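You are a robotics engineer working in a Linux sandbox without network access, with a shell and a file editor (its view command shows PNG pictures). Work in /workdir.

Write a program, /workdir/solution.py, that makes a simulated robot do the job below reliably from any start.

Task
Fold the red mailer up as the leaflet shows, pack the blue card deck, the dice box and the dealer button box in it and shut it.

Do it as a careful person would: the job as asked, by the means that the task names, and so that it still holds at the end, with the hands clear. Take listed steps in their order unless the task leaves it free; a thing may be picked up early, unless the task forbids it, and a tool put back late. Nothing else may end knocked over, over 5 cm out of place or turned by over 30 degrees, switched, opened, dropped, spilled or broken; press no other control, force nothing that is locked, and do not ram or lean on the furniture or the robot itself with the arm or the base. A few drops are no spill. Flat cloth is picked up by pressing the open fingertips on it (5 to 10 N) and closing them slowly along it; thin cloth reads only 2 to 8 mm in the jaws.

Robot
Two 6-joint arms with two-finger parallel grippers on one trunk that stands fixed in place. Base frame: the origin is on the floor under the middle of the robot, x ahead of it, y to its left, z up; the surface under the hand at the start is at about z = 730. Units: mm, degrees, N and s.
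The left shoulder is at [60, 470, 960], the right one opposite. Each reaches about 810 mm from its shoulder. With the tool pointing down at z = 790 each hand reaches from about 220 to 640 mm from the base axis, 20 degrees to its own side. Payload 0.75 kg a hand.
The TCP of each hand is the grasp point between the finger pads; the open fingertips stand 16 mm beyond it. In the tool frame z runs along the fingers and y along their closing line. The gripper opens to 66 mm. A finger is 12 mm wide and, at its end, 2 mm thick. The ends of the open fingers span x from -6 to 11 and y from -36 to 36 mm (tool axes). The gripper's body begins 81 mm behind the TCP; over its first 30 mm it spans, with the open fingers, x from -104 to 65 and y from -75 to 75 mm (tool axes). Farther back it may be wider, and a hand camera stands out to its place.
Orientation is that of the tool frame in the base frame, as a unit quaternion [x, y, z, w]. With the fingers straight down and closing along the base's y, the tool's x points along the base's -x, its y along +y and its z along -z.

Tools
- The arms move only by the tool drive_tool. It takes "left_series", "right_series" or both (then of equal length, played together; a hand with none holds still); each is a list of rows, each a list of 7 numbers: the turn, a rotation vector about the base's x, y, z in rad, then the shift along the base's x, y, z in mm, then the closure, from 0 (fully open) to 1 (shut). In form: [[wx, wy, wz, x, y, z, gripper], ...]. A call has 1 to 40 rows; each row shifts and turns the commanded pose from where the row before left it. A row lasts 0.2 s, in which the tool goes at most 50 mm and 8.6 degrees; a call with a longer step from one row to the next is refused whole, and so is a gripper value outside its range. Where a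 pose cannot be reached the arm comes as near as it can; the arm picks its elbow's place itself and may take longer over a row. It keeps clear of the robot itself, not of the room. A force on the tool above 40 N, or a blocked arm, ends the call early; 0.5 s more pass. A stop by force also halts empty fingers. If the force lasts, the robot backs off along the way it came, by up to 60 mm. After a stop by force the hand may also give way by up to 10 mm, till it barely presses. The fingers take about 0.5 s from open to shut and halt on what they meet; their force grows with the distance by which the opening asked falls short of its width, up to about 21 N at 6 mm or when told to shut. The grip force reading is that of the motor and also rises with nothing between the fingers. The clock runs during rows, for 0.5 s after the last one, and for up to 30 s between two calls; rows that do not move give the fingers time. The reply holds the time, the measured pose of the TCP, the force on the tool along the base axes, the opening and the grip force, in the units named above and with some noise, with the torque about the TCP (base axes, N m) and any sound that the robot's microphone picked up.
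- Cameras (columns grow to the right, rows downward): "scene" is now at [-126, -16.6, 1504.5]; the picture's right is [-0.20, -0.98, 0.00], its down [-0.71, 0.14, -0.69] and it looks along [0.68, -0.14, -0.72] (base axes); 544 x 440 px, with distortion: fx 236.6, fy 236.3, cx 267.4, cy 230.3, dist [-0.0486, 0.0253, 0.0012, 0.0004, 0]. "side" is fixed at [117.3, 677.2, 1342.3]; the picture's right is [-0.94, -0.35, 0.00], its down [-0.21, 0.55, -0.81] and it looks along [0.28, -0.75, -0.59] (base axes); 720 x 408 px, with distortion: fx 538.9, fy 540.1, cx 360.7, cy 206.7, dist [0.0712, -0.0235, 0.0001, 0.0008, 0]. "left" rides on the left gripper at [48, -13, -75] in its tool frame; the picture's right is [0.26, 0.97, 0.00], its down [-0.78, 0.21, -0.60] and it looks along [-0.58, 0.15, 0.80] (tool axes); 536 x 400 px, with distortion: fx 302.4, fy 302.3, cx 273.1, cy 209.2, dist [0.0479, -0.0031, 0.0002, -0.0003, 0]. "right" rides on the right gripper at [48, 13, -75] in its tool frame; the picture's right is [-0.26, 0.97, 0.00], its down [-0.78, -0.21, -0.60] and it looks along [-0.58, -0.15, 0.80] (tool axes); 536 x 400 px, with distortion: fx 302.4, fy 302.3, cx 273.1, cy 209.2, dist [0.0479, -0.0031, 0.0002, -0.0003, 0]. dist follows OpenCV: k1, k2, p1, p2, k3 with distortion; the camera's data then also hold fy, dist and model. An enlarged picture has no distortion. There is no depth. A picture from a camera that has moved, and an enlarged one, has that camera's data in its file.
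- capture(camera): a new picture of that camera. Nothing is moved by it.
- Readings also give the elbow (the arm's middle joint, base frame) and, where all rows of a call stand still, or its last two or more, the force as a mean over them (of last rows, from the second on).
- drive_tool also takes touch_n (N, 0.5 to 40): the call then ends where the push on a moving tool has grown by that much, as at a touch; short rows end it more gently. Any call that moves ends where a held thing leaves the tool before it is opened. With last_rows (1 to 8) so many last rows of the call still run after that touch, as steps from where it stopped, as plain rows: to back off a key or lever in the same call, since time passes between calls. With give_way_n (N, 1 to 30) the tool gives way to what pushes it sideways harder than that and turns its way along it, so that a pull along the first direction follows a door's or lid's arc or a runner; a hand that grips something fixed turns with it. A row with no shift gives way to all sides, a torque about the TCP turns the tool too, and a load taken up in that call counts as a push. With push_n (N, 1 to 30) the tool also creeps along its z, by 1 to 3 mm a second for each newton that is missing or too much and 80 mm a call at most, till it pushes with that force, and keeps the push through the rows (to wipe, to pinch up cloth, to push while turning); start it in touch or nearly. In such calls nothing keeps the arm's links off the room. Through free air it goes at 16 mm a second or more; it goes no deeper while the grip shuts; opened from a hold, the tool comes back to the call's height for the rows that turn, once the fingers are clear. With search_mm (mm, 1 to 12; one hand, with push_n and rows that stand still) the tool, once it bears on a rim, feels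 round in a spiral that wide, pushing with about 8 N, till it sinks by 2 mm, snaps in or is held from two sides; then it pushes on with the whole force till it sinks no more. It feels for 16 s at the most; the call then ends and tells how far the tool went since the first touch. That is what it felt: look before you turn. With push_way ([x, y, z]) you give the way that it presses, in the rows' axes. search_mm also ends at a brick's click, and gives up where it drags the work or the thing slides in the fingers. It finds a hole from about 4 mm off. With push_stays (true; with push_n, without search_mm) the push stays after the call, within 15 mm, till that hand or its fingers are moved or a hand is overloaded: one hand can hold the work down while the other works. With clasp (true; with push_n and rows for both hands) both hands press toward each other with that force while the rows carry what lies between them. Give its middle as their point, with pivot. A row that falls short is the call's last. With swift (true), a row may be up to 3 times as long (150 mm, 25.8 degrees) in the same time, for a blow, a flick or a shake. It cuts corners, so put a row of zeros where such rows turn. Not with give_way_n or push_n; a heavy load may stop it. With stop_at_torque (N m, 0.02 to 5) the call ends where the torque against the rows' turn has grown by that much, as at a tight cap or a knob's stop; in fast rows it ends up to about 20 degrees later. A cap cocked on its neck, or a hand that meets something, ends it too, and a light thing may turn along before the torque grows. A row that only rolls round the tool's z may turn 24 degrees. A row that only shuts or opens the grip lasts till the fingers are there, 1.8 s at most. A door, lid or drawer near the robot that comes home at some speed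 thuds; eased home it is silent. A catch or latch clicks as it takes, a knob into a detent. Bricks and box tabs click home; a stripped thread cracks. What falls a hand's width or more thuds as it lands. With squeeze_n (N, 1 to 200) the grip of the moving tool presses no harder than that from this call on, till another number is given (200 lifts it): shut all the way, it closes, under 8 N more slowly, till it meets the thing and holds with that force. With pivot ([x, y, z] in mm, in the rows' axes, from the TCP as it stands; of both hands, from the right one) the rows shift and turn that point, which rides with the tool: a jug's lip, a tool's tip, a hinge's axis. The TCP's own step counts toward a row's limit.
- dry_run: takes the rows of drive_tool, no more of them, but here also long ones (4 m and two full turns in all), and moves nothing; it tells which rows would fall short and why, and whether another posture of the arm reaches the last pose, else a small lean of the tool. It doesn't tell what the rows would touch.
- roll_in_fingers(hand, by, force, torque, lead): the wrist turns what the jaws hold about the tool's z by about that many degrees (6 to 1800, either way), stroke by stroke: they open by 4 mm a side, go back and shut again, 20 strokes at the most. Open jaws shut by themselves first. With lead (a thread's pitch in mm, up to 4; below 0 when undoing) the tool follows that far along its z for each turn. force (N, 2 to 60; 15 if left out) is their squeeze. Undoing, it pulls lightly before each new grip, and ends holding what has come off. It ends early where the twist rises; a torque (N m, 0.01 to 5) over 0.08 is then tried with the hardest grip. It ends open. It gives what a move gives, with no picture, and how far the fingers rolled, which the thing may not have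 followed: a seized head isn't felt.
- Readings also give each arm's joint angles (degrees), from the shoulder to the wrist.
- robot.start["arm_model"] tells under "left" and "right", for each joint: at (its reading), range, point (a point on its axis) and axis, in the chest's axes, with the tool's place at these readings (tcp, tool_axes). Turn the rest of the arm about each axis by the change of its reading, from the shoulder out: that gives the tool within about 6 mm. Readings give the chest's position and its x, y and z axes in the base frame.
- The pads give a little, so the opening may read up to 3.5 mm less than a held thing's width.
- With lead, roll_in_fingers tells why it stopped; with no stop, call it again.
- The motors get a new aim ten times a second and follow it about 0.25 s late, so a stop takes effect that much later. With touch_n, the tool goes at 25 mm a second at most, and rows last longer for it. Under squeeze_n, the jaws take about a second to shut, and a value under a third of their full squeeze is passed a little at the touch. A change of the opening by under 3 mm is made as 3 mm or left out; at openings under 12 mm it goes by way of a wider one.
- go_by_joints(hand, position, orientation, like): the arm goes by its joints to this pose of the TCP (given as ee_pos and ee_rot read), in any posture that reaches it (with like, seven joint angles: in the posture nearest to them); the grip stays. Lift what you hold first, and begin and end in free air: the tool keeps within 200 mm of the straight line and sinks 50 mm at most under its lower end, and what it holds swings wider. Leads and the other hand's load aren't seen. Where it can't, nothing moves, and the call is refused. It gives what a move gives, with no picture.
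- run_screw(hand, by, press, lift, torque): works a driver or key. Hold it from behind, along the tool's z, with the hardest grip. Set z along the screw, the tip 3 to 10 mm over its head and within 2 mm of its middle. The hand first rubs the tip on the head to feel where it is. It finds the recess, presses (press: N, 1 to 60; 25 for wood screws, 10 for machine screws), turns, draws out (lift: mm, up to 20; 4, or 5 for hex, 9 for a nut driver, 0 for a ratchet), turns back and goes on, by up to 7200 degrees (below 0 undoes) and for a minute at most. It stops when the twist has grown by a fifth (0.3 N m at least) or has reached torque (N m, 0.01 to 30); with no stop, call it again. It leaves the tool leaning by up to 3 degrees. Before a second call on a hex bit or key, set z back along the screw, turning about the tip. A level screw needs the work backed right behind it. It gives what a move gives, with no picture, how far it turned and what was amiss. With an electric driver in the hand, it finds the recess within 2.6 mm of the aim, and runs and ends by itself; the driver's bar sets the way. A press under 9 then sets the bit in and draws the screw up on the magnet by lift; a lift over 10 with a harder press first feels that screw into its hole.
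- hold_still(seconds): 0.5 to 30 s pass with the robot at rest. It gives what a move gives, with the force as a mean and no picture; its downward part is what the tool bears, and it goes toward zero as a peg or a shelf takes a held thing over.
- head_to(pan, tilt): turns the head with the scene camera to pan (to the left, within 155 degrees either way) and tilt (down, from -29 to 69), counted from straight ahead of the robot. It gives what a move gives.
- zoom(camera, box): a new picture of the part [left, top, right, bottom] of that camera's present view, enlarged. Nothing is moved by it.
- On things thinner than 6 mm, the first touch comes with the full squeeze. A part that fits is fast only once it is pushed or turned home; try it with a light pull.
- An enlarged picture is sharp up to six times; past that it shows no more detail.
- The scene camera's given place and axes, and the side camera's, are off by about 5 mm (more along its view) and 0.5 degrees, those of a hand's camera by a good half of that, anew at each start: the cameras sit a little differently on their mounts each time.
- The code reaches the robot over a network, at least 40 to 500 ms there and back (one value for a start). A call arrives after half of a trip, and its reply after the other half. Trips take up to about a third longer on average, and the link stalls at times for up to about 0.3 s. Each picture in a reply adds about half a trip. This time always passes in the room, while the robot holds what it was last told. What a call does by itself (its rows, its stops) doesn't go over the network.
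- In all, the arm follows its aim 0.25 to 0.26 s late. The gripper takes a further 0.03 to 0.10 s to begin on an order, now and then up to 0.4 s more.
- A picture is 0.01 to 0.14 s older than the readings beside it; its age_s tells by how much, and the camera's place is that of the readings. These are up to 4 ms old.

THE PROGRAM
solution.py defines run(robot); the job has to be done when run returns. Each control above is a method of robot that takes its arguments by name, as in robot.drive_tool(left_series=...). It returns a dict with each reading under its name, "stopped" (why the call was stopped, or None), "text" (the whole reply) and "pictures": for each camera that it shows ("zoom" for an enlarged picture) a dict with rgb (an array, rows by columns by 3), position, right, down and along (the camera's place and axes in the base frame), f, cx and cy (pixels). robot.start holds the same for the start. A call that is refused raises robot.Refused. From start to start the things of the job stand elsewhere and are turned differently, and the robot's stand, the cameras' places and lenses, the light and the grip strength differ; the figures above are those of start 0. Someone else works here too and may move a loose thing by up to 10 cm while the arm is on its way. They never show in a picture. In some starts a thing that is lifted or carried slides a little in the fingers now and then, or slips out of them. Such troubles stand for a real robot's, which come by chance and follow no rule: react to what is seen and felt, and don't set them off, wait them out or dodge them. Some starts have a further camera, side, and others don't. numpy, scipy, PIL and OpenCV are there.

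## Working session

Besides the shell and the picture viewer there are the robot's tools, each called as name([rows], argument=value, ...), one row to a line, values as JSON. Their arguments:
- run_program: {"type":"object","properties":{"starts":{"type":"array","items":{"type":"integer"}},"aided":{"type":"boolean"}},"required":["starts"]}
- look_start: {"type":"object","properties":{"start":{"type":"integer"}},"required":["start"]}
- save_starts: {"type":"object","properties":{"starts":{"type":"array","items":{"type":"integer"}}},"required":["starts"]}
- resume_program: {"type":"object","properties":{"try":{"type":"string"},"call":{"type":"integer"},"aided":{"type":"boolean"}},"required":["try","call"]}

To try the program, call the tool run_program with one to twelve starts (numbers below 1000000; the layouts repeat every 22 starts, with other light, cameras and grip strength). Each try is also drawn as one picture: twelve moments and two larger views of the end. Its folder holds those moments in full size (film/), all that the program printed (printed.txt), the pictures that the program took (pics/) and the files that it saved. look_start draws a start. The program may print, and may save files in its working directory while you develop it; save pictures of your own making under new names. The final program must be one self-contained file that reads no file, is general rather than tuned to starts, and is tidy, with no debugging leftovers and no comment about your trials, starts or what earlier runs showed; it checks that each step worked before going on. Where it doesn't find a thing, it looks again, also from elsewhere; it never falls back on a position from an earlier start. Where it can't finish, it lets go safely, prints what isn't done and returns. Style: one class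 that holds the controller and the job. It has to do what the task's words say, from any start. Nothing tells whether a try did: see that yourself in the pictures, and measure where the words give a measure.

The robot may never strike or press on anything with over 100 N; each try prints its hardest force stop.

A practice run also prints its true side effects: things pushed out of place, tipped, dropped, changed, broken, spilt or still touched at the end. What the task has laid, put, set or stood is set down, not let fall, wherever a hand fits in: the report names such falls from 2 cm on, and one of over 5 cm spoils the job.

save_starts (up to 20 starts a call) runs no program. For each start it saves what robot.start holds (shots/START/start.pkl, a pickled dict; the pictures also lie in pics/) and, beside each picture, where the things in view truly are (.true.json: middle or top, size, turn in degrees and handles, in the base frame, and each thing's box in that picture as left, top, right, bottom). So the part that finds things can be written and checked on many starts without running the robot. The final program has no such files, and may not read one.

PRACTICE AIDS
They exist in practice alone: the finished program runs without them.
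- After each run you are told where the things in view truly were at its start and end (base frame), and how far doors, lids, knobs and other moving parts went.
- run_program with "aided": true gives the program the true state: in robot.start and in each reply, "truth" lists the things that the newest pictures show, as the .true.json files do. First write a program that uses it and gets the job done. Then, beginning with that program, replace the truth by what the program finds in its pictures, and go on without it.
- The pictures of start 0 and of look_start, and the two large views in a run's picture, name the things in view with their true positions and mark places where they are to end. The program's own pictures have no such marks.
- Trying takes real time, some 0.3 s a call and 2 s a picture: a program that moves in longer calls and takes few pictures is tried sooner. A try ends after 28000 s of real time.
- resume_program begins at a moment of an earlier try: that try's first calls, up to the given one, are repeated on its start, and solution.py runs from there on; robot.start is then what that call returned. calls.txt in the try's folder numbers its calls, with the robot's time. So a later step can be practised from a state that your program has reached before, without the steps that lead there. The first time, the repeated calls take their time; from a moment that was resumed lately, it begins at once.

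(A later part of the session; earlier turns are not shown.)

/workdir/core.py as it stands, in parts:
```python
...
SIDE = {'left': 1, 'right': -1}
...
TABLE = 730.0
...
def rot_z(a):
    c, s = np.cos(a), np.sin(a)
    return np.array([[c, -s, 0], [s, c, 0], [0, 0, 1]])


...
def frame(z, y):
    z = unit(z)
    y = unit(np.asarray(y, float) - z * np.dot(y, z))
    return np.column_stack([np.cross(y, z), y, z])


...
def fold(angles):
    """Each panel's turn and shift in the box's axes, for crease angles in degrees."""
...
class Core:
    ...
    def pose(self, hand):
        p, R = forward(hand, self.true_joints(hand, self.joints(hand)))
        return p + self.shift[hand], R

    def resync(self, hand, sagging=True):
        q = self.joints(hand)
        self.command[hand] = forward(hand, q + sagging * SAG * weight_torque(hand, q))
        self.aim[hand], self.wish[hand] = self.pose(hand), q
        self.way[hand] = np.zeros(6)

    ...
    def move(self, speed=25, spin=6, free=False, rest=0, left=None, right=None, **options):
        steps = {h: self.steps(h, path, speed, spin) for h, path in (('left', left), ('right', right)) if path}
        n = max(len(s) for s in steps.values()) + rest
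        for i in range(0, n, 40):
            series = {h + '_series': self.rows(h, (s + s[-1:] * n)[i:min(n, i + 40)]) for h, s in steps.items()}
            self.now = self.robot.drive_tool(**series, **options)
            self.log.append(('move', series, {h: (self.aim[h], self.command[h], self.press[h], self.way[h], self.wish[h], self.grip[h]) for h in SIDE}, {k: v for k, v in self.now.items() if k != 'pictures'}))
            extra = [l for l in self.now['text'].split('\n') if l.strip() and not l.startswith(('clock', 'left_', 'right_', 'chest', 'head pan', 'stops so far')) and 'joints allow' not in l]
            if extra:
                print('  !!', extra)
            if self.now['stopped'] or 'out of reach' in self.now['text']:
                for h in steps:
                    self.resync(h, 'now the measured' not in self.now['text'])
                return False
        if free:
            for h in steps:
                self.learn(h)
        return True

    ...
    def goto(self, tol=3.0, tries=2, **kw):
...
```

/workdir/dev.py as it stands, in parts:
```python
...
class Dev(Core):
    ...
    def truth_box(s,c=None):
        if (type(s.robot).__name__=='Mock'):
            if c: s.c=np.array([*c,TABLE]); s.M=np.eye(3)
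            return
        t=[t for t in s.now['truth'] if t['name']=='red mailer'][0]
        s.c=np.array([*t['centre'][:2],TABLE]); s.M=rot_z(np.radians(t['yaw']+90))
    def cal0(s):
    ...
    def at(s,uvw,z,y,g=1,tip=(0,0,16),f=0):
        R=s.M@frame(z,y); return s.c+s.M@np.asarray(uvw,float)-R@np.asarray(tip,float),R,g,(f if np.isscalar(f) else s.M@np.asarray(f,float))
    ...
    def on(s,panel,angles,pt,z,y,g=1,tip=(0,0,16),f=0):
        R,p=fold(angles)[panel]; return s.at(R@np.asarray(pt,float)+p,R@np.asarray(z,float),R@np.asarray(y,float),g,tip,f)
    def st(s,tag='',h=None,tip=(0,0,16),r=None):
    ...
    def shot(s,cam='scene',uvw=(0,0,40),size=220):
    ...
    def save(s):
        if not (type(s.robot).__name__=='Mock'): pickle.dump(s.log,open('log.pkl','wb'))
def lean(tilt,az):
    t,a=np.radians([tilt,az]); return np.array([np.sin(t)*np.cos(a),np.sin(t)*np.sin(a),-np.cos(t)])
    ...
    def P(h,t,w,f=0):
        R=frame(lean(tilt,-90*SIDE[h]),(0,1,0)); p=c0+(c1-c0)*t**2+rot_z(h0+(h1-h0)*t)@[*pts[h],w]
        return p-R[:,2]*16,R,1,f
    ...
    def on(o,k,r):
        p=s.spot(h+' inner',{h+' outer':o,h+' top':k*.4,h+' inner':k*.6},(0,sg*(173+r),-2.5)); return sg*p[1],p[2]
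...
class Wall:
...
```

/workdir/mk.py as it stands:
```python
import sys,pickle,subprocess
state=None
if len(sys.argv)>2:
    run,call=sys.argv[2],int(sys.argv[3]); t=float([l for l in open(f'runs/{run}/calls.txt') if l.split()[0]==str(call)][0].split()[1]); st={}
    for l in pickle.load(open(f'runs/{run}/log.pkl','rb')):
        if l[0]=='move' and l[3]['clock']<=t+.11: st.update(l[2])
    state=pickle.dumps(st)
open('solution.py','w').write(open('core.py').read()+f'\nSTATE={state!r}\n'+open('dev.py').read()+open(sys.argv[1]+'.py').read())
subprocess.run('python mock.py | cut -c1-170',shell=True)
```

```bash
cd /workdir; for e in e14 e15 e17 e20 e21 e22 e26; do echo "#### $e"; cat $e.py; done
```

```text
#### e14
def run(robot):
    s=Dev(robot); s.cal0(); s.truth_box((312,-46)); robot.head_to(pan=0,tilt=58)
    drag(s,{'left':(93,70),'right':(-75,-80)},(335,0),97,f=15); s.truth_box()
    if type(robot).__name__=='Mock': s.c[:2]=340,0; s.M=rot_z(np.pi/2)
    s.state()
    s.move(right=[s.at((-130,0,130),lean(0,0),(1,0,0),0)])
    hold(s,'left',(46,10),24,o=(lean(36,180),(0,1,0))); s.truth_box()
    edge_lift(s,'right','front',(-126,25),(-1,0),(10,20,28,35),tilt=5,push=9,down=8,follow=.55,ysign=YS)
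    s.move(left=[s.at((90,10,130),lean(36,180),(0,1,0),1)],right=[s.at((-130,30,130),lean(0,0),(YS,0,0),0)]); s.st('front'); s.truth_box()
    s.move(left=[s.at((310,0,100),lean(0,0),(-YL,0,0),0)]); s.shot('scene',size=330)
    hold(s,'right',(-15,0),24,o=(lean(36,0),(0,-1,0))); s.truth_box()
    edge_lift(s,'left','tuck',(303,0),(1,0),(10,20,30,40),tilt=5,push=13,down=8,follow=.6,ysign=YL)
    s.move(left=[s.at((330,0,50),lean(0,0),(-YL,0,0),0,tip=(0,-33*YL,16))]); s.st('tuck')
    s.shot('scene',size=330)
    s.save()
YS=1;YL=-1
#### e15
def M(a,k=14): return k*min(a,.42*a+6.5)
def run(robot):
    s=Dev(robot); s.cal0(); s.truth_box((345,0)); MOCK=type(robot).__name__=='Mock'
    if MOCK: s.M=rot_z(np.radians(85))
    s.state()
    drag(s,{'left':(93,60),'right':(-90,-50)},(340,0),92,f=15); s.truth_box()
    s.move(right=[s.at((-130,0,130),lean(0,0),(1,0,0),0)])
    ho=(lean(38,175),(0,1,0))
    hold(s,'left',(28,0),24,o=ho); s.truth_box()
    edge_lift(s,'right','front',(-126,25),(-1,0),(12,24,36),tilt=5,push=9,down=8,follow=.5,ysign=1)
    P=lambda *k,g=0:push_path(s,'right',k,-1,v=25,g=g)
    T=lambda u,w,tilt,f=0:s.at((u,25,w),lean(tilt,0),(1,0,0),0,(0,-33,16),f)
    s.goto(right=[T(-145,40,50)]); s.goto(right=[T(-140,8,52)])
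    s.move(right=[T(-138,1,52),T(-136,0,52,5),T(-114,0,52,(3,0,-5))],speed=4); s.st('under','right',(0,-33,16))
    K=lambda a,tilt,ft=.4,r=52:('front',{'front':a},-59-r,tilt,M(a)/r,ft*M(a)/r)
    s.move(right=P(K(20,52,0),K(35,52,0),K(50,50,0)),speed=6); s.st('50','right',(0,-33,16))
    s.move(right=P(K(70,45),K(90,35)),speed=6); s.st('90','right',(0,-33,16))
    s.move(right=P(K(105,30),g=.6)+P(K(120,25,.7),g=1),speed=6); s.st('120','right')
    s.shot('scene',size=200)
    s.move(left=[s.at((28,0,4),*ho),s.at((120,0,100),*ho)]); s.st('free','right')
    s.move(right=P(K(135,15,.6),K(150,10,.5),g=1),speed=6); s.st('150','right')
    s.shot('scene',size=200)
    s.move(right=P(K(135,15,0),('front',{'front':110},-111,20,0,0),('front',{'front':70},-111,25,0,0),g=1),speed=10); s.st('back','right')
    s.move(right=[s.at((-120,25,130),lean(10,0),(1,0,0),1)]); s.st('done'); s.save()
#### e17
def run(robot):
    s=Dev(robot); s.cal0(); s.truth_box((345,0)); MOCK=type(robot).__name__=='Mock'
    if MOCK: s.M=rot_z(np.radians(85))
    ho=(lean(38,175),(0,1,0)); uv=(4,-28); V=42
    T=lambda u,w,tilt,f=0:s.at((u,V,w),lean(tilt,0),(1,0,0),0,(0,-33,16),f)
    s.move(right=[T(-150,50,10),T(-145,40,50)],left=[s.at((28,0,30),*ho)])
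    s.state(front=12)
    hold(s,'left',uv,25,o=ho,high=30); s.state()
    s.goto(right=[T(-140,8,52)]); s.move(right=[T(-112,6,52)],speed=5); s.st('under','right',(0,-33,16))
    K=lambda a,tilt,ft=.4,r=55:('front',{'front':a},-59-r,tilt,M(a)/r,ft*M(a)/r)
    H=('left',uv,ho,25)
    sweep(s,'right',[(0,[K(20,52,0),K(35,52,.2)]),(0,[K(55,50)]),(.3,[K(75,45)]),(.5,[K(95,40)]),(.5,[K(115,35)]),(.5,[K(135,30,.3)]),(.5,[K(150,28,.2)])],-1,V,holder=H)
    s.shot('scene',size=200)
    Z=lambda a,tilt:('front',{'front':a},-114,tilt,0,0)
    s.move(right=push_path(s,'right',[Z(130,28),Z(105,30),Z(70,30)],-1,V,g=.5),left=[s.at((*uv,3),*ho,f=25)],speed=10); s.st('back','right')
    s.move(right=[s.at((-115,V,130),lean(20,0),(1,0,0),.5)],left=[s.at((*uv,4),*ho),s.at((90,-20,110),*ho)]); s.st('done'); s.save()
#### e20
def run(robot):
    s=Dev(robot); s.cal0(); s.truth_box((364,-8)); MOCK=type(robot).__name__=='Mock'
    if MOCK: s.M=rot_z(np.radians(85))
    h0=(lean(0,0),(0,-1,0)); ho=(lean(40,0),(0,-1,0)); uv=(-24,0); V=0
    s.state(front=87)
    s.move(left=[s.at((310,0,100),lean(0,0),(1,0,0),0)],right=[s.at((-24,0,130),*h0)])
    hold(s,'right',uv,24,o=h0,high=90); s.state()
    s.move(right=[s.at((*uv,3),*ho,f=24)],spin=4); s.st('lean','right'); s.truth_box()
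    p,R=s.pose('right'); uv=tuple((s.M.T@(p+R[:,2]*16-s.c))[:2]) if not MOCK else uv
    edge_lift(s,'left','tuck',(303,0),(1,0),(20,40,50),tilt=5,push=12,down=8,follow=.6,ysign=-1)
    T=lambda u,w,tilt,f=0:s.at((u,V,w),lean(tilt,180),(1,0,0),0,(0,33,16),f)
    s.move(left=[T(325,60,10),T(320,40,50)]); s.goto(left=[T(315,9,52)]); s.move(left=[T(283,7,52)],speed=6); s.st('under','left',(0,33,16))
    B=lambda a,tilt,f=1.3:('tuck',{'back':a,'lid':min(a,11),'tuck':18},275,tilt,f,0)
    sweep(s,'left',[(0,[B(2,55),B(6,58),B(12,60),B(25,60)]),(0,[B(40,60),B(55,60),B(70,60),B(85,60)])],1,V,ysign=-1,speed=15)
    Z=lambda a,l:('tuck',{'back':a,'lid':l,'tuck':16},275,60,0,0)
    s.move(left=push_path(s,'left',[Z(70,8),Z(55,4),Z(40,0),Z(28,0)],1,V,-1)+[s.at((300,0,110),lean(70,180),(1,0,0),0,(0,33,16))],speed=20); s.st('rest')
    s.move(left=[s.at((270,0,100),lean(78,180),(1,0,0),1),s.at((215,0,95),lean(80,180),(1,0,0),1)]); s.st('near','left')
    def C(a,d,tilt,ft=0):
        f=M(a)/(68+d)*(1+(a>130)); return ('lid' if d>0 else 'back',{'back':a},127+d,tilt,f,ft*f)
    H=('right',uv,ho,24); s.bias=0
    sweep(s,'left',[(1,[C(38,90,80),C(60,60,78),C(75,30,72)]),(1,[C(90,0,62),C(110,-8,52)]),(1,[C(128,-8,45)]),(1,[C(140,-8,40)]),(1,[C(150,-8,38)])],1,V,ysign=-1,holder=H,speed=8)
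    s.shot('scene',uvw=(0,0,60),size=250)
    Z=lambda a,tilt:('back',{'back':a},119,tilt,0,0)
    s.move(left=push_path(s,'left',[Z(130,45),Z(105,55),Z(80,68)],1,V,-1,1)+[s.at((150,0,80),lean(68,180),(1,0,0),1)],right=[s.at((*uv,3),*ho,f=24)],speed=10); s.st('back','left')
    h0=(lean(10,0),ho[1])
    s.move(right=[s.at((*uv,3),*h0,f=20),s.at((*uv,4),*h0),s.at((-35,0,100),*h0)],speed=10); s.st('out')
    s.shot('scene',uvw=(0,0,60),size=250); s.st('out')
    s.save()
#### e21
def run(robot):
    s=Dev(robot); s.cal0(); s.truth_box((362,-20)); MOCK=type(robot).__name__=='Mock'
    if MOCK: s.M=rot_z(np.radians(86))
    ang=angles_now(s,{'front':72,'back':74,'lid':-15,'tuck':8,'left front ear':-19,'right front ear':-19,'left back ear':-10,'right back ear':-10})
    W=lambda a,hh,g,off=0,f=0:s.on('front',{'front':a},(-59-hh,-25,off),(1,0,0),(0,0,-1),g,(0,0,16),f)
    s.move(left=[(np.array([300,330,930.]),frame(lean(10,-90),(-1,0,0)),1,0)],right=[W(85,105,.1)])
    s.state(**ang); s.goto(right=[W(76,90,.1)]); s.goto(right=[W(74,40,.1)],speed=12); s.st('straddle','right')
    s.state(ignore=('front',),**ang); s.move(right=[W(74,40,1)],rest=3); s.st('pinch','right')
    c0=s.c.copy(); h0=np.arctan2(s.M[1,0],s.M[0,0]); path=[]; s.state()
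    for t in np.linspace(0,1,9)[1:]:
        s.c=c0+(np.array([355,0,TABLE])-c0)*t; s.M=rot_z(h0*(1-t)); path.append(W(74+16*t,40,1))
    s.move(right=path,speed=10,spin=4); s.st('turned','right'); s.truth_box(); 
    s.move(right=[W(86,40,.4)],rest=2); s.move(right=[W(86,90,.4),s.at((-40,-80,150),lean(0,90),(-1,0,0),1),s.at((-40,-140,150),lean(0,90),(0,1,0),1)]); s.truth_box(); s.st('let go')
    s.shot('scene',uvw=(0,0,40),size=280); ang=angles_now(s,ang); s.state(**ang)
    for h,H in(('left','right'),('right','left')):
        off=floor_hold(s,H,v=140,tilt=10); s.truth_box()
        for wall in('front','back'):
            s.state(ignore=(f'{h} {wall} ear',),**ang); ear(s,h,wall,ang); ang[f'{h} {wall} ear']=88; ang=angles_now(s,ang)
        s.state(**ang)
        if h=='left': off()
        else: s.move(right=[s.at((0,-230,130),lean(5,90),(1,0,0),0)])
    s.shot('scene',uvw=(0,0,40),size=200); s.st('end')
    s.save()
#### e22
def run(robot):
    s=Dev(robot); s.cal0(); s.truth_box((357,3)); MOCK=type(robot).__name__=='Mock'
    ang=angles_now(s,{'front':79,'back':62,'lid':-15,'tuck':8,'left front ear':85,'right front ear':-21,'left back ear':82,'right back ear':-10})
    h,H='right','left'; sg=-1
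    if MOCK: s.move(left=[s.at((0,60,120),lean(25,-90),(-1,0,0))],right=[s.at((0,-200,170),lean(10,90),(1,0,0))]); s.st('pre')
    s.state(**ang); off=floor_hold(s,H,f=24); s.truth_box()
    for wall in('front','back'):
        s.state(ignore=(f'{h} {wall} ear',),**ang); ear(s,h,wall,ang); ang[f'{h} {wall} ear']=88; ang=angles_now(s,ang); s.truth_box()
    s.state(ignore=('front',),**ang)
    F=lambda u,w:s.at((u,-50,w),lean(8,90),(0,1,0),1)
    s.move(right=[F(-20,120),F(-105,100),F(-105,45),F(-80,45)]); s.move(right=[F(-64,45)],speed=6); s.st('front in',h)
    s.move(right=[F(-80,55),F(-80,110),s.at((0,-215,130),lean(5,90),(0,1,0),0)]); s.st('front'); ang['front']=86; s.state(**ang)
    s.move(right=[s.at((0,-225,130),lean(5,90),(0,-1,0),0)],spin=8); s.truth_box(); s.st('turned')
    edge_lift(s,h,'right inner',(0,-240),(0,-1),(25,48),tilt=5,push=12,down=8,follow=.55,ysign=-1,mix=lambda a:{'right top':a/2,'right inner':a/2})
    s.state(ignore=('right back ear','right front ear'),**ang); roll(s,h)
    s.save()
#### e26
def run(robot):
    s=Dev(robot); s.cal0(); s.truth_box((358,2)); MOCK=type(robot).__name__=='Mock'
    ang=angles_now(s,{'front':88,'back':61,'lid':-15,'tuck':8,'left front ear':85,'right front ear':88,'left back ear':82,'right back ear':84})
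    h,H='right','left'; sg=-1; u=-13
    def T(v,w,tilt,g=0,finger=1,f=0,back=0):
        z=rot_x(-sg*np.radians(tilt))@lean(back,0); y=rot_x(-sg*np.radians(tilt))@[0,1,0]
        return s.at((u,sg*v,w),z,y,g,(0,sg*finger*33*(1-g),16),f)
    def on(o,k,r):
        t=np.interp(k,[0,35,70,120,180],[0,10,35,80,90])
        p=s.spot(h+' inner',{h+' outer':o,h+' top':t,h+' inner':k-t},(0,sg*(173+r),-2.5)); return sg*p[1],p[2]
    tip=lambda finger,g=0:(0,sg*finger*33*(1-g),16)
    def K(k,r,t,back):
        v,w=on(90,k,r); return T(v,w,t,max(0,1-(101-v)/np.cos(np.radians(t))/66),-1,back=back)
    if MOCK: s.move(left=[s.at((0,34,3),lean(24,-90),(-1,0,0))],right=[T(225,100,62,0,-1)]); s.st('pre')
    s.state(ignore=('right back ear','right front ear','right outer','right top','right inner'),**ang)
    o=(lean(24,-90),(-1,0,0))
    s.move(left=[s.at((0,34,4),*o),s.at((0,45,40),*o),s.at((0,90,110),*o),s.at((20,230,130),lean(40,-90),(-1,0,0))],speed=15); s.st('left')
    def L(b,l,v,g,f=0): return s.on('lid',{'back':b,'lid':l},(182,v,0),(0,-1,0),(0,0,-1),g,f=f)
    b,l=ang['back'],ang['lid']
    s.goto(left=[L(b,l,175,0)],tol=4); s.move(left=[L(b,l,72,0)],speed=15); s.st('around','left')
    s.state(ignore=('right back ear','right front ear','lid','left wing','right outer','right top','right inner'),**dict(ang,back=90,lid=-10))
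    s.move(left=[L(b,l,72,1)],rest=3); s.st('pinched','left')
    s.move(left=[L(x,y,72,1) for x,y in((75,l+2),(85,l+4),(92,l+7))],speed=8,rest=1); s.st('upright','left')
    s.move(left=[L(92,l+7,72,1,10)],rest=1); s.st('pressed','left'); s.truth_box(); s.state(ignore=('right back ear','right front ear','right outer','right top','right inner'),**dict(ang,back=90,lid=-10))
    s.move(**{h:[T(*on(o,k,r),t,0,-1,back=bk) for o,k,r,t,bk in((40,15,30,62,0),(55,20,27,62,0),(72,25,24,62,0),(90,30,22,60,0))]},speed=12); s.st('up2',h,tip(-1))
    def seg(*keys):
        path=[K(*a) for a in keys]; s.move(**{h:path},speed=4); s.st(f'knee{keys[-1][0]}',h,tip(-1,path[-1][2]))
    seg((45,24,54,0),(60,27,47,1),(75,31,38,3))
    seg((90,35,28,7),(105,39,19,12),(120,43,11,16))
    seg((135,47,6,16),(150,51,2,16),(165,54,0,16))
    s.move(**{h:[T(94.5,16,0,1,-1,back=16)]},speed=4,rest=3); s.st('pinch',h)
    s.move(**{h:[T(94.5,15,0,1,-1,12,back=16)]},speed=4,rest=3); s.st('press',h)
    s.move(**{h:[T(94.5,16,0,1,-1,0,back=16),T(84.5,16,0,.7,-1,0,back=16)]},rest=3); s.st('opened',h)
    s.shot('scene',uvw=(0,sg*60,40),size=170)
    s.save()
```

View /workdir/start0/pics/000_scene.png

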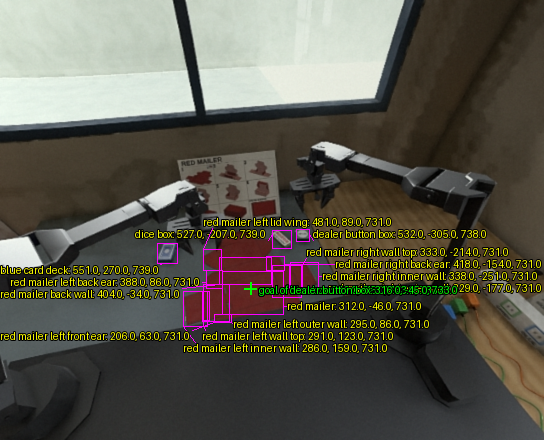

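```bash
cd /workdir; ls runs/043_start0/pics; python - <<'EOF'
import pickle
L=pickle.load(open('runs/043_start0/log.pkl','rb'))
T=[l for l in L if l[0]=='move'][-1][3]['truth']
for t in T: print(t)
print(L[-1][3])
EOF
```

```text
328_scene.json
328_scene.png
329_zoom.json
329_zoom.png
{'name': 'red mailer', 'centre': [363.0, 2.0, 732.0], 'size': [196.0, 118.0, 3.0], 'yaw': -89.0, 'tilt': 0, 'foot_top_z': [730.0, 733.0]}
{'name': 'blue card deck', 'centre': [553.0, 286.0, 739.0], 'size': [58.0, 89.0, 18.0], 'yaw': -120.0, 'tilt': 0, 'foot_top_z': [730.0, 748.0]}
{'name': 'red mailer inside', 'top': [367.0, 2.0, 733.0], 'size': [152.0, 91.0], 'yaw': -89.0}
{'name': 'dice box', 'centre': [582.0, -193.0, 739.0], 'size': [88.0, 36.0, 18.0], 'yaw': 9.0, 'tilt': 0, 'foot_top_z': [730.0, 748.0]}
{'name': 'dealer button box', 'centre': [532.0, -305.0, 738.0], 'size': [54.0, 54.0, 17.0], 'yaw': 78.0, 'tilt': 0, 'foot_top_z': [730.0, 747.0]}
{'name': 'red mailer right outer wall', 'centre': [364.0, -96.0, 766.0], 'moves': 'turns', 'axis': [-1.0, -0.01, 0.0], 'pivot': [364.0, -96.0, 732.0], 'now': 89.8, 'shut_open': [90.0, 0.0]}
{'name': 'red mailer right inner wall', 'centre': [364.0, -90.0, 767.0], 'handles': [[364.0, -90.0, 741.0]], 'moves': 'turns', 'axis': [-1.0, -0.01, 0.0], 'pivot': [364.0, -90.0, 800.0], 'now': 96.6, 'shut_open': [90.0, 0.0]}
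{'name': 'red mailer right front ear', 'centre': [331.0, -93.0, 765.0], 'handles': [[352.0, -93.0, 761.0]], 'moves': 'turns', 'axis': [-0.01, 0.0, 1.0], 'pivot': [305.0, -93.0, 766.0], 'now': 89.6, 'shut_open': [90.0, 0.0]}
{'name': 'red mailer right wall top', 'centre': [364.0, -93.0, 800.0], 'moves': 'turns', 'axis': [-1.0, -0.01, 0.0], 'pivot': [364.0, -96.0, 800.0], 'now': 83.8, 'shut_open': [90.0, 0.0]}
{'name': 'red mailer left wall top', 'centre': [362.0, 97.0, 799.0], 'moves': 'turns', 'axis': [1.0, 0.01, 0.0], 'pivot': [362.0, 101.0, 799.0], 'now': 93.9, 'shut_open': [90.0, 0.0]}
{'name': 'red mailer left front ear', 'centre': [329.0, 97.0, 765.0], 'handles': [[350.0, 97.0, 761.0]], 'moves': 'turns', 'axis': [0.01, 0.0, -1.0], 'pivot': [303.0, 96.0, 766.0], 'now': 89.5, 'shut_open': [90.0, 0.0]}
{'name': 'red mailer left inner wall', 'centre': [362.0, 93.0, 766.0], 'handles': [[362.0, 93.0, 740.0]], 'moves': 'turns', 'axis': [1.0, 0.01, 0.0], 'pivot': [362.0, 94.0, 799.0], 'now': 85.5, 'shut_open': [90.0, 0.0]}
{'name': 'red mailer left outer wall', 'centre': [362.0, 101.0, 766.0], 'moves': 'turns', 'axis': [1.0, 0.01, 0.0], 'pivot': [362.0, 100.0, 731.0], 'now': 89.6, 'shut_open': [90.0, 0.0]}
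{'name': 'red mailer left back ear', 'centre': [395.0, 98.0, 765.0], 'handles': [[375.0, 98.0, 761.0]], 'moves': 'turns', 'axis': [0.01, 0.0, 1.0], 'pivot': [422.0, 98.0, 766.0], 'now': 89.5, 'shut_open': [90.0, 0.0]}
{'name': 'red mailer left lid wing', 'centre': [436.0, 115.0, 855.0], 'handles': [[439.0, 141.0, 867.0]], 'moves': 'turns', 'axis': [0.24, 0.0, 0.97], 'pivot': [436.0, 90.0, 854.0], 'now': 0.1, 'shut_open': [90.0, 0.0]}
{'name': 'red mailer front wall', 'centre': [304.0, 1.0, 765.0], 'moves': 'turns', 'axis': [-0.01, 1.0, 0.0], 'pivot': [304.0, 1.0, 732.0], 'now': 89.2, 'shut_open': [90.0, 0.0]}
[{'name': 'red mailer', 'centre': [363.0, 2.0, 732.0], 'size': [196.0, 118.0, 3.0], 'yaw': -89.0, 'tilt': 0, 'foot_top_z': [730.0, 733.0]}, {'name': 'blue card deck', 'centre': [553.0, 286.0, 739.0], 'size': [58.0, 89.0, 18.0], 'yaw': -120.0, 'tilt': 0, 'foot_top_z': [730.0, 748.0]}, {'name': 'red mailer inside', 'top': [367.0, 2.0, 733.0], 'size': [152.0, 91.0], 'yaw': -89.0}, {'name': 'dice box', 'centre': [582.0, -193.0, 739.0], 'size': [88.0, 36.0, 18.0], 'yaw': 9.0, 'tilt': 0, 'foot_top_z': [730.0, 748.0]}, {'name': 'red mailer right outer wall', 'centre': [364.0, -96.0, 766.0], 'moves': 'turns', 'axis': [-1.0, -0.01, 0.0], 'pivot': [364.0, -96.0, 732.0], 'now': 89.8, 'shut_open': [90.0, 0.0]}, {'name': 'red mailer right inner wall', 'centre': [364.0, -90.0, 767.0], 'handles': [[364.0, -90.0, 741.0]], 'moves': 'turns', 'axis': [-1.0, -0.01, 0.0], 'pivot': [364.0, -90.0, 800.0], 'now': 96.6, 'shut_open': [90.0, 0.0]}, {'name': 'red mailer right front ear', 'centre': [331.0, -93.0, 765.0], 'handles': [[352.0, -93.0, 761.0]], 'moves': 'turns', 'axis': [-0.01, 0.0, 1.0], 'pivot': [305.0, -93.0, 766.0], 'now': 89.6, 'shut_open': [90.0, 0.0]}, {'name': 'red mailer right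 wall top', 'centre': [364.0, -93.0, 800.0], 'moves': 'turns', 'axis': [-1.0, -0.01, 0.0], 'pivot': [364.0, -96.0, 800.0], 'now': 83.8, 'shut_open': [90.0, 0.0]}, {'name': 'red mailer left wall top', 'centre': [362.0, 97.0, 799.0], 'moves': 'turns', 'axis': [1.0, 0.01, 0.0], 'pivot': [362.0, 101.0, 799.0], 'now': 93.9, 'shut_open': [90.0, 0.0]}, {'name': 'red mailer left front ear', 'centre': [329.0, 97.0, 765.0], 'handles': [[350.0, 97.0, 761.0]], 'moves': 'turns', 'axis': [0.01, 0.0, -1.0], 'pivot': [303.0, 96.0, 766.0], 'now': 89.5, 'shut_open': [90.0, 0.0]}, {'name': 'red mailer left inner wall', 'centre': [362.0, 94.0, 766.0], 'handles': [[362.0, 93.0, 740.0]], 'moves': 'turns', 'axis': [1.0, 0.01, 0.0], 'pivot': [362.0, 94.0, 799.0], 'now': 85.5, 'shut_open': [90.0, 0.0]}, {'name': 'red mailer left outer wall', 'centre': [362.0, 101.0, 766.0], 'moves': 'turns', 'axis': [1.0, 0.01, 0.0], 'pivot': [362.0, 100.0, 731.0], 'now': 89.6, 'shut_open': [90.0, 0.0]}, {'name': 'red mailer left back ear', 'centre': [395.0, 98.0, 765.0], 'handles': [[375.0, 98.0, 761.0]], 'moves': 'turns', 'axis': [0.01, 0.0, 1.0], 'pivot': [422.0, 98.0, 766.0], 'now': 89.5, 'shut_open': [90.0, 0.0]}, {'name': 'red mailer left lid wing', 'centre': [436.0, 115.0, 855.0], 'handles': [[439.0, 141.0, 867.0]], 'moves': 'turns', 'axis': [0.24, 0.0, 0.97], 'pivot': [436.0, 90.0, 854.0], 'now': 0.1, 'shut_open': [90.0, 0.0]}, {'name': 'red mailer front wall', 'centre': [304.0, 1.0, 765.0], 'moves': 'turns', 'axis': [-0.01, 1.0, 0.0], 'pivot': [304.0, 1.0, 732.0], 'now': 89.2, 'shut_open': [90.0, 0.0]}, {'name': 'red mailer back wall', 'centre': [423.0, 3.0, 766.0], 'moves': 'turns', 'axis': [0.01, -1.0, 0.0], 'pivot': [422.0, 3.0, 732.0], 'now': 89.2, 'shut_open': [90.0, 0.0]}]
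```

View /workdir/runs/043_start0/film/11_627s.png

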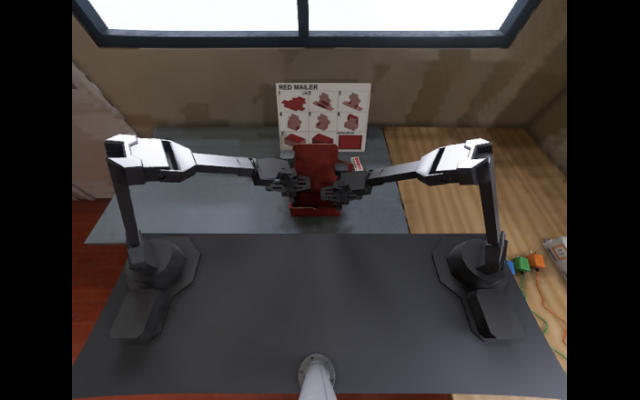

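```bash
cd /workdir; python - <<'EOF'
s=open('core.py').read()
s=s.replace("self.resync(h, 'now the measured' not in self.now['text'])","self.resync(h, not self.now['stopped'] or 'held thing' in self.now['text'])")
open('core.py','w').write(s)
EOF
cat > e35.py <<'EOF'
def item(s,name):
    if type(s.robot).__name__=='Mock': return {'blue card deck':((553,286),-30),'dice box':((582,-193),9),'dealer button box':((532,-305),-12)}[name]
    t=[t for t in s.now['truth'] if t['name']==name][0]; per=90 if 'dealer' in name else 180
    a=t['yaw']+90*('deck' in name); print(name,t['centre'],t['yaw'],t['tilt'])
    return t['centre'][:2],(a+per/2)%per-per/2
def pack(s,h,name,width,v,w0):
    c,a=item(s,name); R=rot_z(np.radians(a))@frame(lean(18,0),(0,1,0))
    A=lambda w,g:(np.array([*c,TABLE+w])-R[:,2]*16,R,g,0)
    s.goto(**{h:[A(130,0),A(32,0)]},tol=1.5); s.move(**{h:[A(4,0)]},speed=8); p,Q=s.pose(h); print('down',p-A(4,0)[0])
    s.move(**{h:[A(4,1)]},rest=3); print('grip',s.now[h+'_gripper_width'],s.now[h+'_grasp_force']); item(s,name)
    B=lambda u,v,w,g=1,f=0:s.at((u,v,w),lean(18,0),(0,1,0),g,f=f)
    s.move(**{h:[A(20,1),B(10,SIDE[h]*200,100),B(-6,SIDE[h]*110,105)]},speed=20); s.goto(**{h:[B(-4,v,95)]},tol=2); s.st('above',h); item(s,name)
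    s.goto(**{h:[B(0,v,w0+25)]},tol=1.5,speed=10); s.st('low',h); item(s,name)
    s.move(**{h:[B(0,v,w0+4),B(0,v,w0+3,1,3)]},speed=5,rest=1); s.st('set',h); item(s,name); g=1-min(66,width+10)/66
    s.move(**{h:[B(0,v,w0+4,g)]},rest=2); s.move(**{h:[B(-2,v,w0+35,g)]},speed=8); s.move(**{h:[B(-6,v,100,g),B(-6,SIDE[h]*200,130,g)]},speed=20); s.st('out',h); item(s,name)
def run(robot):
    s=Dev(robot); s.cal0(); s.truth_box((363,2)); MOCK=type(robot).__name__=='Mock'
    ang={'front':89,'back':89,'lid':-13,'tuck':5,'left front ear':90,'right front ear':90,'left back ear':90,'right back ear':90,'right outer':90,'right top':90,'right inner':90,'left outer':90,'left top':90,'left inner':90}
    R=Wall(s,'right'); L=Wall(s,'left'); P=lambda W,v,w,g,f=0:W.T(v,w,0,g,-1,f,16)
    if MOCK: s.move(left=[P(L,92.5,88,1)],right=[P(R,95,21,1)]); s.st('pre')
    s.move(right=[P(R,95,22,1),P(R,80,22,.55)],rest=2); s.move(right=[P(R,80,95,.55),P(R,200,130,.55)],left=[P(L,200,130,1)],speed=15); s.truth_box(); s.state(**ang); s.st('free')
    s.shot('scene',size=330)
    pack(s,'left','blue card deck',58,28,3); s.truth_box()
    s.shot('scene',size=330)
    pack(s,'right','dice box',36,-38,3); s.truth_box()
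    s.shot('scene',size=330)
    pack(s,'right','dealer button box',54,28,21); s.truth_box()
    s.shot('scene',size=200)
    s.save()
EOF
python mk.py e35 043_start0 262
```

```text
pre        l[58,28,96,-18,48,70] r[58,36,97,-22,40,74] 
free       l[49,10,116,-17,45,60] r[48,9,118,-17,44,59] 
down [-0.  0. -0.]
grip 0 0.0
above      l[62,37,79,-19,57,72] r[48,9,118,-17,44,59] 
low        l[62,44,80,-21,49,75] r[48,9,118,-17,44,59] 
set        l[62,47,80,-22,46,76] r[48,9,118,-17,44,59] 
out        l[49,10,116,-20,43,63] r[48,9,118,-17,44,59] l:fP-left top=5 l:fP-left inner=4
down [-0. -0. -0.]
grip 0 0.1
above      l[49,10,116,-20,43,63] r[62,36,81,-19,56,72] r:rail-right wing=-1
low        l[49,10,116,-20,43,63] r[61,43,82,-21,48,75] 
set        l[49,10,116,-20,43,63] r[61,46,82,-22,46,76] 
out        l[49,10,116,-20,43,63] r[50,11,116,-20,43,63] r:fM-right top=5 r:fM-right inner=4
down [-0. -0. -0.]
grip 0 0.1
above      l[49,10,116,-20,43,63] r[65,48,58,-18,67,71] hands=30
low        l[49,10,116,-20,43,63] r[65,53,59,-19,61,73] hands=37
set        l[49,10,116,-20,43,63] r[65,55,60,-19,59,74] 
out        l[49,10,116,-20,43,63] r[50,11,116,-20,43,63] r:fP-left top=6 r:fP-left inner=6 hands=26
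```

```bash
cd /workdir; sed -i 's/B(10,SIDE\[h\]\*200,100),B(-6,SIDE\[h\]\*110,105)/B(10,SIDE[h]*270,100),B(-12,SIDE[h]*200,105)/; s/B(-6,v,100,g),B(-6,SIDE\[h\]\*200,130,g)/B(-6,v,100,g),B(-6,SIDE[h]*270,130,g)/; s/P(R,200,130,.55)/P(R,270,130,.55)/; s/P(L,200,130,1)/P(L,270,130,1)/' e35.py; python mk.py e35 043_start0 262
```

```text
pre        l[58,28,96,-18,48,70] r[58,36,97,-22,40,74] 
free       l[40,2,127,-16,40,52] r[39,1,128,-16,39,50] 
down [-0.  0. -0.]
grip 0 0.0
above      l[62,37,79,-19,57,72] r[39,1,128,-16,39,50] 
low        l[62,44,80,-21,49,75] r[39,1,128,-16,39,50] 
set        l[62,47,80,-22,46,76] r[39,1,128,-16,39,50] 
out        l[41,3,127,-19,38,55] r[39,1,128,-16,39,50] l:fP-left top=5 l:fP-left inner=4
down [-0. -0. -0.]
grip 0 0.1
above      l[41,3,127,-19,38,55] r[62,36,81,-19,56,72] r:rail-right wing=6
low        l[41,3,127,-19,38,55] r[61,43,82,-21,48,75] 
set        l[41,3,127,-19,38,55] r[61,46,82,-22,46,76] 
out        l[41,3,127,-19,38,55] r[41,3,127,-19,38,55] r:fM-right top=5 r:fM-right inner=4
down [-0. -0. -0.]
grip 0 0.1
above      l[41,3,127,-19,38,55] r[65,48,58,-18,67,71] 
low        l[41,3,127,-19,38,55] r[65,53,59,-19,61,73] 
set        l[41,3,127,-19,38,55] r[65,55,60,-19,59,74] 
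out        l[41,3,127,-19,38,55] r[41,3,127,-19,38,55] r:fP-left top=6 r:fP-left inner=6
```

resume_program(try="043_start0", call=262, aided=true)

```text
start 0: the program ran to its end; ended at 729 s after 50 calls; force stops 0; side effects: none; picture: runs/044_start0/film.png
truly, at the start (base frame, mm): red mailer middle [312.0, -46.0, 731.0], turned -83.0 degrees; blue card deck middle [551.0, 270.0, 739.0], turned -101.0 degrees; red mailer inside top [316.0, -45.0, 733.0], turned -83.0 degrees; dice box middle [527.0, -207.0, 739.0], turned 27.0 degrees; dealer button box middle [532.0, -305.0, 738.0], turned 78.0 degrees; red mailer left back ear middle [388.0, 86.0, 731.0], turned to 0.0 degrees (shut 90.0, open 0.0); red mailer left outer wall middle [295.0, 86.0, 731.0], turned to -0.0 degrees (shut 90.0, open 0.0); red mailer left wall top middle [291.0, 123.0, 731.0], turned to 0.0 degrees (shut 90.0, open 0.0); red mailer left inner wall middle [286.0, 159.0, 731.0], turned to 0.0 degrees (shut 90.0, open 0.0); red mailer back wall middle [404.0, -34.0, 731.0], turned to -0.0 degrees (shut 90.0, open 0.0); red mailer left front ear middle [206.0, 63.0, 731.0], turned to -0.0 degrees (shut 90.0, open 0.0); red mailer left lid wing middle [481.0, 89.0, 731.0], turned to 0.0 degrees (shut 90.0, open 0.0); red mailer right inner wall middle [338.0, -251.0, 731.0], turned to 0.0 degrees (shut 90.0, open 0.0); red mailer right wall top middle [333.0, -214.0, 731.0], turned to 0.0 degrees (shut 90.0, open 0.0); red mailer right back ear middle [418.0, -154.0, 731.0], turned to 0.0 degrees (shut 90.0, open 0.0); red mailer right outer wall middle [329.0, -177.0, 731.0], turned to -0.0 degrees (shut 90.0, open 0.0)
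truly, at the end (base frame, mm): red mailer middle [367.0, 8.0, 731.0], turned -89.0 degrees; blue card deck middle [364.0, 35.0, 742.0], turned -88.0 degrees; red mailer inside top [371.0, 8.0, 733.0], turned -89.0 degrees; dice box middle [368.0, -32.0, 742.0], turned 1.0 degrees; dealer button box middle [365.0, 37.0, 759.0], turned 92.0 degrees; red mailer left lid wing middle [438.0, 122.0, 855.0], turned to 0.1 degrees (shut 90.0, open 0.0); red mailer right lid wing middle [445.0, -103.0, 855.0], turned to -1.1 degrees (shut 90.0, open 0.0); red mailer right wall top middle [370.0, -88.0, 800.0], turned to 83.6 degrees (shut 90.0, open 0.0); red mailer left wall top middle [365.0, 103.0, 799.0], turned to 93.8 degrees (shut 90.0, open 0.0); red mailer right outer wall middle [370.0, -91.0, 766.0], turned to 89.6 degrees (shut 90.0, open 0.0); red mailer left outer wall middle [365.0, 106.0, 766.0], turned to 89.6 degrees (shut 90.0, open 0.0); red mailer right front ear middle [337.0, -88.0, 764.0], turned to 89.5 degrees (shut 90.0, open 0.0); red mailer right inner wall middle [370.0, -84.0, 767.0], turned to 95.8 degrees (shut 90.0, open 0.0); red mailer left front ear middle [332.0, 102.0, 764.0], turned to 89.5 degrees (shut 90.0, open 0.0); red mailer left inner wall middle [365.0, 99.0, 766.0], turned to 85.5 degrees (shut 90.0, open 0.0); red mailer left back ear middle [398.0, 103.0, 764.0], turned to 89.5 degrees (shut 90.0, open 0.0)
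truly, parts that move: red mailer left back ear turns from 90 (shut) to 0 (open) degrees: 0 at the start, 0 to 90 on the way, 89.5 at the end; red mailer left outer wall turns from 90 (shut) to 0 (open) degrees: -0 at the start, -0 to 90.4 on the way, 89.6 at the end; red mailer left wall top turns from 90 (shut) to 0 (open) degrees: 0 at the start, 0 to 99.8 on the way, 93.8 at the end; red mailer left inner wall turns from 90 (shut) to 0 (open) degrees: 0 at the start, -0.1 to 107.6 on the way, 85.5 at the end; red mailer back wall turns from 90 (shut) to 0 (open) degrees: -0 at the start, -0 to 91.1 on the way, 89.4 at the end; red mailer left front ear turns from 90 (shut) to 0 (open) degrees: -0 at the start, -0 to 90 on the way, 89.5 at the end; red mailer left lid wing turns from 90 (shut) to 0 (open) degrees: 0 at the start, 0 to 0.1 on the way, 0.1 at the end; red mailer right inner wall turns from 90 (shut) to 0 (open) degrees: 0 at the start, 0 to 98.8 on the way, 95.8 at the end
=659 box [367.0, 7.0, 731.0] 2 tilt 0 l:[-1.  29.   6.7] F[-4.4  9.7  5.2] w57  B=89.4 F=89.2 LBE=89.5 LFE=89.5 LI=85.5 LO=89.6 LT=93.8 RFE=89.5 RI=95.8 RO=89.6 RT=83.6 
blue card deck [364.0, 34.0, 742.0] -88.0 0
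out        t=666 box [367.0, 7.0, 731.0] 2 tilt 0 l:[ -5.1 269.1 130.9] F[ 4.9 -6.  -1.4] w66  LBE=89.5 LFE=89.5 LI=85.5 LO=89.6 LT=93.8 LW=0.1 RFE=89.5 RI=95.8 RO=89.6 RT=83.6 RW=-1.1 
blue card deck [364.0, 34.0, 742.0] -88.0 0
dice box [582.0, -193.0, 739.0] 9.0 0
down [2.  3.  0.7]
grip 35.0 21.1
dice box [583.0, -191.0, 739.0] 9.0 0
above      t=686 box [367.0, 7.0, 731.0] 2 tilt 0 r:[ -3.7 -38.3  94.1] F[ 7.5 12.1 -3.5] w35  B=89.4 F=89.3 LI=85.5 LID=-13.7 LT=93.8 RFE=89.5 RI=95.8 RO=89.6 RT=83.6 RW=-1.1 TK=5.6 
dice box [363.0, -31.0, 829.0] 2.0 0
low        t=689 box [367.0, 7.0, 731.0] 2 tilt 0 r:[  0.2 -38.4  27.5] F[-2.9 -4.3  3.1] w35  B=89.4 F=89.3 LFE=89.5 LI=85.5 LID=-13.7 LT=93.8 RFE=89.5 RI=95.8 RO=89.6 RT=83.6 RW=-1.1 
dice box [367.0, -31.0, 763.0] 2.0 0
set        t=692 box [367.0, 7.0, 731.0] 2 tilt 0 r:[  0.8 -39.5   7.1] F[-6.  -7.9  7.9] w35  B=89.4 F=89.3 LBE=89.5 LFE=89.5 LI=85.5 LID=-13.7 LO=89.6 RFE=89.5 RI=95.8 RO=89.6 RT=83.6 
dice box [368.0, -32.0, 742.0] 1.0 0
out        t=699 box [367.0, 8.0, 731.0] 1 tilt 0 r:[  -6.3 -272.5  129.3] F[ 6.1  5.7 -2.6] w46  LBE=89.5 LFE=89.5 LI=85.5 LO=89.6 LT=93.8 LW=0.1 RFE=89.5 RI=95.8 RO=89.6 RT=83.6 RW=-1.1 
dice box [368.0, -32.0, 742.0] 1.0 0
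dealer button box [532.0, -305.0, 738.0] 78.0 0
down [ 2.3 -1.  -0. ]
grip 53.0 21.0
dealer button box [534.0, -305.0, 739.0] 78.0 0
above      t=715 box [367.0, 8.0, 731.0] 1 tilt 0 r:[-4.  27.2 93.8] F[ -6.9 -14.4   0.4] w53  B=89.4 F=89.3 LBE=89.5 LFE=89.5 LI=85.5 LID=-13.7 LO=89.6 LT=93.8 LW=0.1 RI=95.8 RT=83.6 
dealer button box [361.0, 36.0, 828.0] 92.0 0
low        t=718 box [367.0, 8.0, 731.0] 1 tilt 0 r:[ 1.1 27.5 45.9] F[1.5 3.5 1. ] w53  B=89.4 F=89.3 LBE=89.5 LFE=89.5 LI=85.5 LID=-13.7 LO=89.6 LT=93.8 RI=95.8 RO=89.6 RT=83.6 
dealer button box [367.0, 36.0, 780.0] 92.0 0
set        t=720 box [367.0, 8.0, 731.0] 1 tilt 0 r:[-0.1 27.7 25.5] F[2.7 4.9 7.7] w53  B=89.4 F=89.3 LBE=89.5 LFE=89.5 LI=85.5 LID=-13.7 LO=89.6 LT=93.8 RFE=89.5 RI=95.8 RO=89.6 
dealer button box [365.0, 37.0, 759.0] 92.0 0
out        t=728 box [367.0, 8.0, 731.0] 1 tilt 0 r:[  -6.1 -269.9  126.3] F[ 5.8  5.2 -3. ] w64  LBE=89.5 LFE=89.5 LI=85.5 LO=89.6 LT=93.8 LW=0.1 RFE=89.5 RI=95.8 RO=89.6 RT=83.6 RW=-1.1 
dealer button box [365.0, 37.0, 759.0] 92.0 0
```

```bash
cd /workdir; tail -2 runs/044_start0/calls.txt
cat >> dev.py <<'EOF'
class Lid:
    def __init__(l,s,L=-8): l.s,l.L=s,L
    def ang(l,**k): return {'back':89.3,'lid':l.L,**k}
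    def side(l,h,v,n,g,f=0,S=62,finger=0):
        sg=SIDE[h]; return l.s.on('lid',l.ang(),(127+S,sg*v,n),(0,-sg,0),(0,0,-sg),g,(0,-sg*finger*33*(1-g),16),f)
    def wing(l,h,W,r=35,g=0,f=0):
        a=np.radians(W); return l.side(h,87+r*np.cos(a)+2.5*np.sin(a),r*np.sin(a)-2.5*np.cos(a),g,f,finger=1)
    def corner(l,h,L,T,g,r=42,V=35,lam=38,f=(0,0,0),off=0,half=31):
        sg=SIDE[h]; b=np.array([-np.cos(np.radians(half)),0,np.sin(np.radians(half))]); y=np.array([b[2],0,-b[0]]); lam=np.radians(lam); a=np.radians(T)
        p=np.array([241.5,sg*V,0])+r*np.array([np.cos(a),0,np.sin(a)])+(1.5+off)*np.array([np.sin(a),0,-np.cos(a)])
        R=fold(l.ang(lid=L))['lid'][0]
        return l.s.on('lid',l.ang(lid=L),p,b*np.cos(lam)-[0,sg*np.sin(lam),0],-sg*y,g,(5,-sg*33*(1-g),16),R@np.array(f,float))
EOF
cat > e36.py <<'EOF'
BOX={'front':89,'back':89,'lid':-13,'tuck':5,'left front ear':90,'right front ear':90,'left back ear':90,'right back ear':90,'right outer':90,'right top':90,'right inner':90,'left outer':90,'left top':90,'left inner':90}
def run(robot):
    s=Dev(robot); s.cal0(); s.truth_box((367,8)); MOCK=type(robot).__name__=='Mock'; l=Lid(s,-13); ang=dict(BOX)
    if MOCK: s.move(left=[s.at((-6,270,130),lean(18,0),(0,1,0))],right=[s.at((-6,-270,130),lean(18,0),(0,1,0))]); s.st('pre')
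    s.state(**ang)
    s.goto(left=[l.side('left',185,0,0)],right=[l.side('right',185,-22,0,finger=1)],tol=4); s.move(left=[l.side('left',68,0,0)],speed=15); s.st('around','left')
    s.state(ignore=('lid','left wing','right wing'),**ang)
    s.move(left=[l.side('left',68,0,1)],rest=3); l.L=-8; s.move(left=[l.side('left',68,0,1),l.side('left',68,0,1,16)],speed=8); s.st('held','left'); s.truth_box()
    def wing(h):
        s.goto(**{h:[l.side(h,185,-22,0,finger=1),l.side(h,122,-20,0,finger=1)]},tol=4)
        for Ws in((0,20,40,60),(80,100,120),(140,155)):
            s.move(**{h:[l.wing(h,W,35-W/20) for W in Ws]},speed=8); s.st(f'wing{Ws[-1]}',h)
        s.move(**{h:[l.side(h,63,2,1)]},rest=4); s.st('pinch',h)
    wing('right'); s.move(right=[l.side('right',63,2,1,16)],left=[l.side('left',68,0,1)]); s.st('swap')
    s.move(left=[l.side('left',68,0,.3)],rest=2); s.move(left=[l.side('left',185,0,.3)],speed=20); s.truth_box(); wing('left')
    s.move(left=[l.side('left',63,2,0)],rest=3); s.move(left=[l.side('left',130,2,0)],speed=10); s.st('left off'); s.truth_box()
    s.shot('scene',uvw=(0,0,80),size=220)
    s.save()
    ang.update({'lid':-8,'left wing':95,'right wing':176}); s.state(ignore=('tuck','right wing'),**ang)
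    C=lambda L,T,g,**k:l.corner('left',L,T,g,**k)
    s.move(left=[l.side('left',170,-20,0,S=130),C(-8,0,0,V=130,off=25)]); s.goto(left=[C(-8,0,0,off=20)],tol=4); s.st('behind','left')
    for Ts in((5,25,45),(65,85),(100,112)):
        s.move(left=[C(-8,T,0,f=(-4*np.sin(np.radians(T)),0,4*np.cos(np.radians(T)))) for T in Ts],speed=8); s.st(f'tuck{Ts[-1]}','left')
    g=1-46/66
    s.move(left=[C(-8,118,g,f=(-4,0,2))],rest=3); s.st('corner','left')
    s.move(right=[l.side('right',63,2,1),l.side('right',63,2,0)],rest=3); s.move(right=[l.side('right',200,2,0)],speed=10); s.st('right off','left')
    s.shot('scene',uvw=(0,0,80),size=220); s.state(ignore=('tuck','lid','left wing','right wing'),**ang)
    for Ls in((0,10,20),(30,40),(50,),(58,),(64,)):
        s.move(left=[C(L,118,g,f=(-3,0,2)) for L in Ls],speed=7); s.st(f'lid{Ls[-1]}','left'); 
    s.shot('scene',uvw=(0,0,80),size=220)
    s.save()
EOF
python mk.py e36 044_start0 312
```

```text
311 728.0 s drive_tool
312 728.4 s zoom
pre        l[39,2,127,-19,38,53] r[42,4,125,-19,39,55] 
around     l[25,48,100,112,77,-137] r[10,52,94,98,84,-133] 
held       l[25,48,101,112,77,-143] r[10,52,94,98,84,-133] 
wing60     l[25,48,101,112,77,-143] r[22,47,102,109,79,-143] 
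wing120    l[25,48,101,112,77,-143] r[26,49,99,112,76,-142] 
wing155    l[25,48,101,112,77,-143] r[27,51,94,112,75,-139] 
pinch      l[25,48,101,112,77,-143] r[28,48,99,114,75,-142] 
swap       l[25,48,101,112,77,-143] r[28,48,99,114,75,-142] 
wing60     l[20,47,104,108,80,-143] r[28,48,99,114,75,-142] 
wing120    l[24,48,101,111,78,-142] r[28,48,99,114,75,-142] 
wing155    l[25,50,96,111,76,-140] r[28,48,99,114,75,-142] 
pinch      l[26,48,101,113,77,-143] r[28,48,99,114,75,-142] 
left off   l[17,45,108,105,82,-145] r[28,48,99,114,75,-142] 
behind     l[29,69,11,54,104,-35] r[28,48,99,114,75,-142] l:bend=0 l:lim2=1
tuck45     l[31,55,40,52,94,-45] r[28,48,99,114,75,-142] l:bend=0 l:lim2=1
tuck85     l[32,51,51,52,88,-51] r[28,48,99,114,75,-142] 
tuck112    l[32,53,53,52,87,-53] r[28,48,99,114,75,-142] 
corner     l[32,51,55,52,86,-54] r[28,48,99,114,75,-142] l:fP-lid=-1
right off  l[32,51,55,52,86,-54] r[9,44,111,99,86,-147] r:fP-lid=1 r:fM-lid=-1
lid20      l[40,30,89,47,52,-73] r[9,44,111,99,86,-147] 
lid40      l[47,23,106,51,26,-87] r[9,44,111,99,86,-147] 
lid50      l[52,22,113,66,12,-106] r[9,44,111,99,86,-147] l:q5=12
lid58      l[55,23,117,140,6,177] r[9,44,111,99,86,-147] l:q5=6 l:lim6=-2
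lid64      l[57,24,120,-174,12,129] r[9,44,111,99,86,-147] l:jump=-345 l:q5=8 l:lim4=1
```

```bash
cd /workdir; sed -i 's/r=42,V=35,lam=38/r=42,V=45,lam=56/' dev.py; python mk.py e36 044_start0 312 | tail -12
```

```text
left off   l[17,45,108,105,82,-145] r[28,48,99,114,75,-142] 
behind     l[25,54,49,65,83,-55] r[28,48,99,114,75,-142] 
tuck45     l[27,43,70,68,77,-64] r[28,48,99,114,75,-142] 
tuck85     l[28,42,76,69,74,-69] r[28,48,99,114,75,-142] 
tuck112    l[28,44,77,70,73,-72] r[28,48,99,114,75,-142] 
corner     l[29,43,79,70,73,-72] r[28,48,99,114,75,-142] l:fP-lid=-1 l:fP-left wing=4
right off  l[29,43,79,70,73,-72] r[9,44,111,99,86,-147] r:fP-lid=1 r:fM-lid=-1
lid20      l[35,29,102,78,50,-105] r[9,44,111,99,86,-147] 
lid40      l[41,25,116,101,36,-141] r[9,44,111,99,86,-147] 
lid50      l[44,25,121,120,34,-167] r[9,44,111,99,86,-147] 
lid58      l[46,26,124,137,35,172] r[9,44,111,99,86,-147] l:lim6=3
lid64      l[48,28,126,148,39,158] r[9,44,111,99,86,-147] 
```

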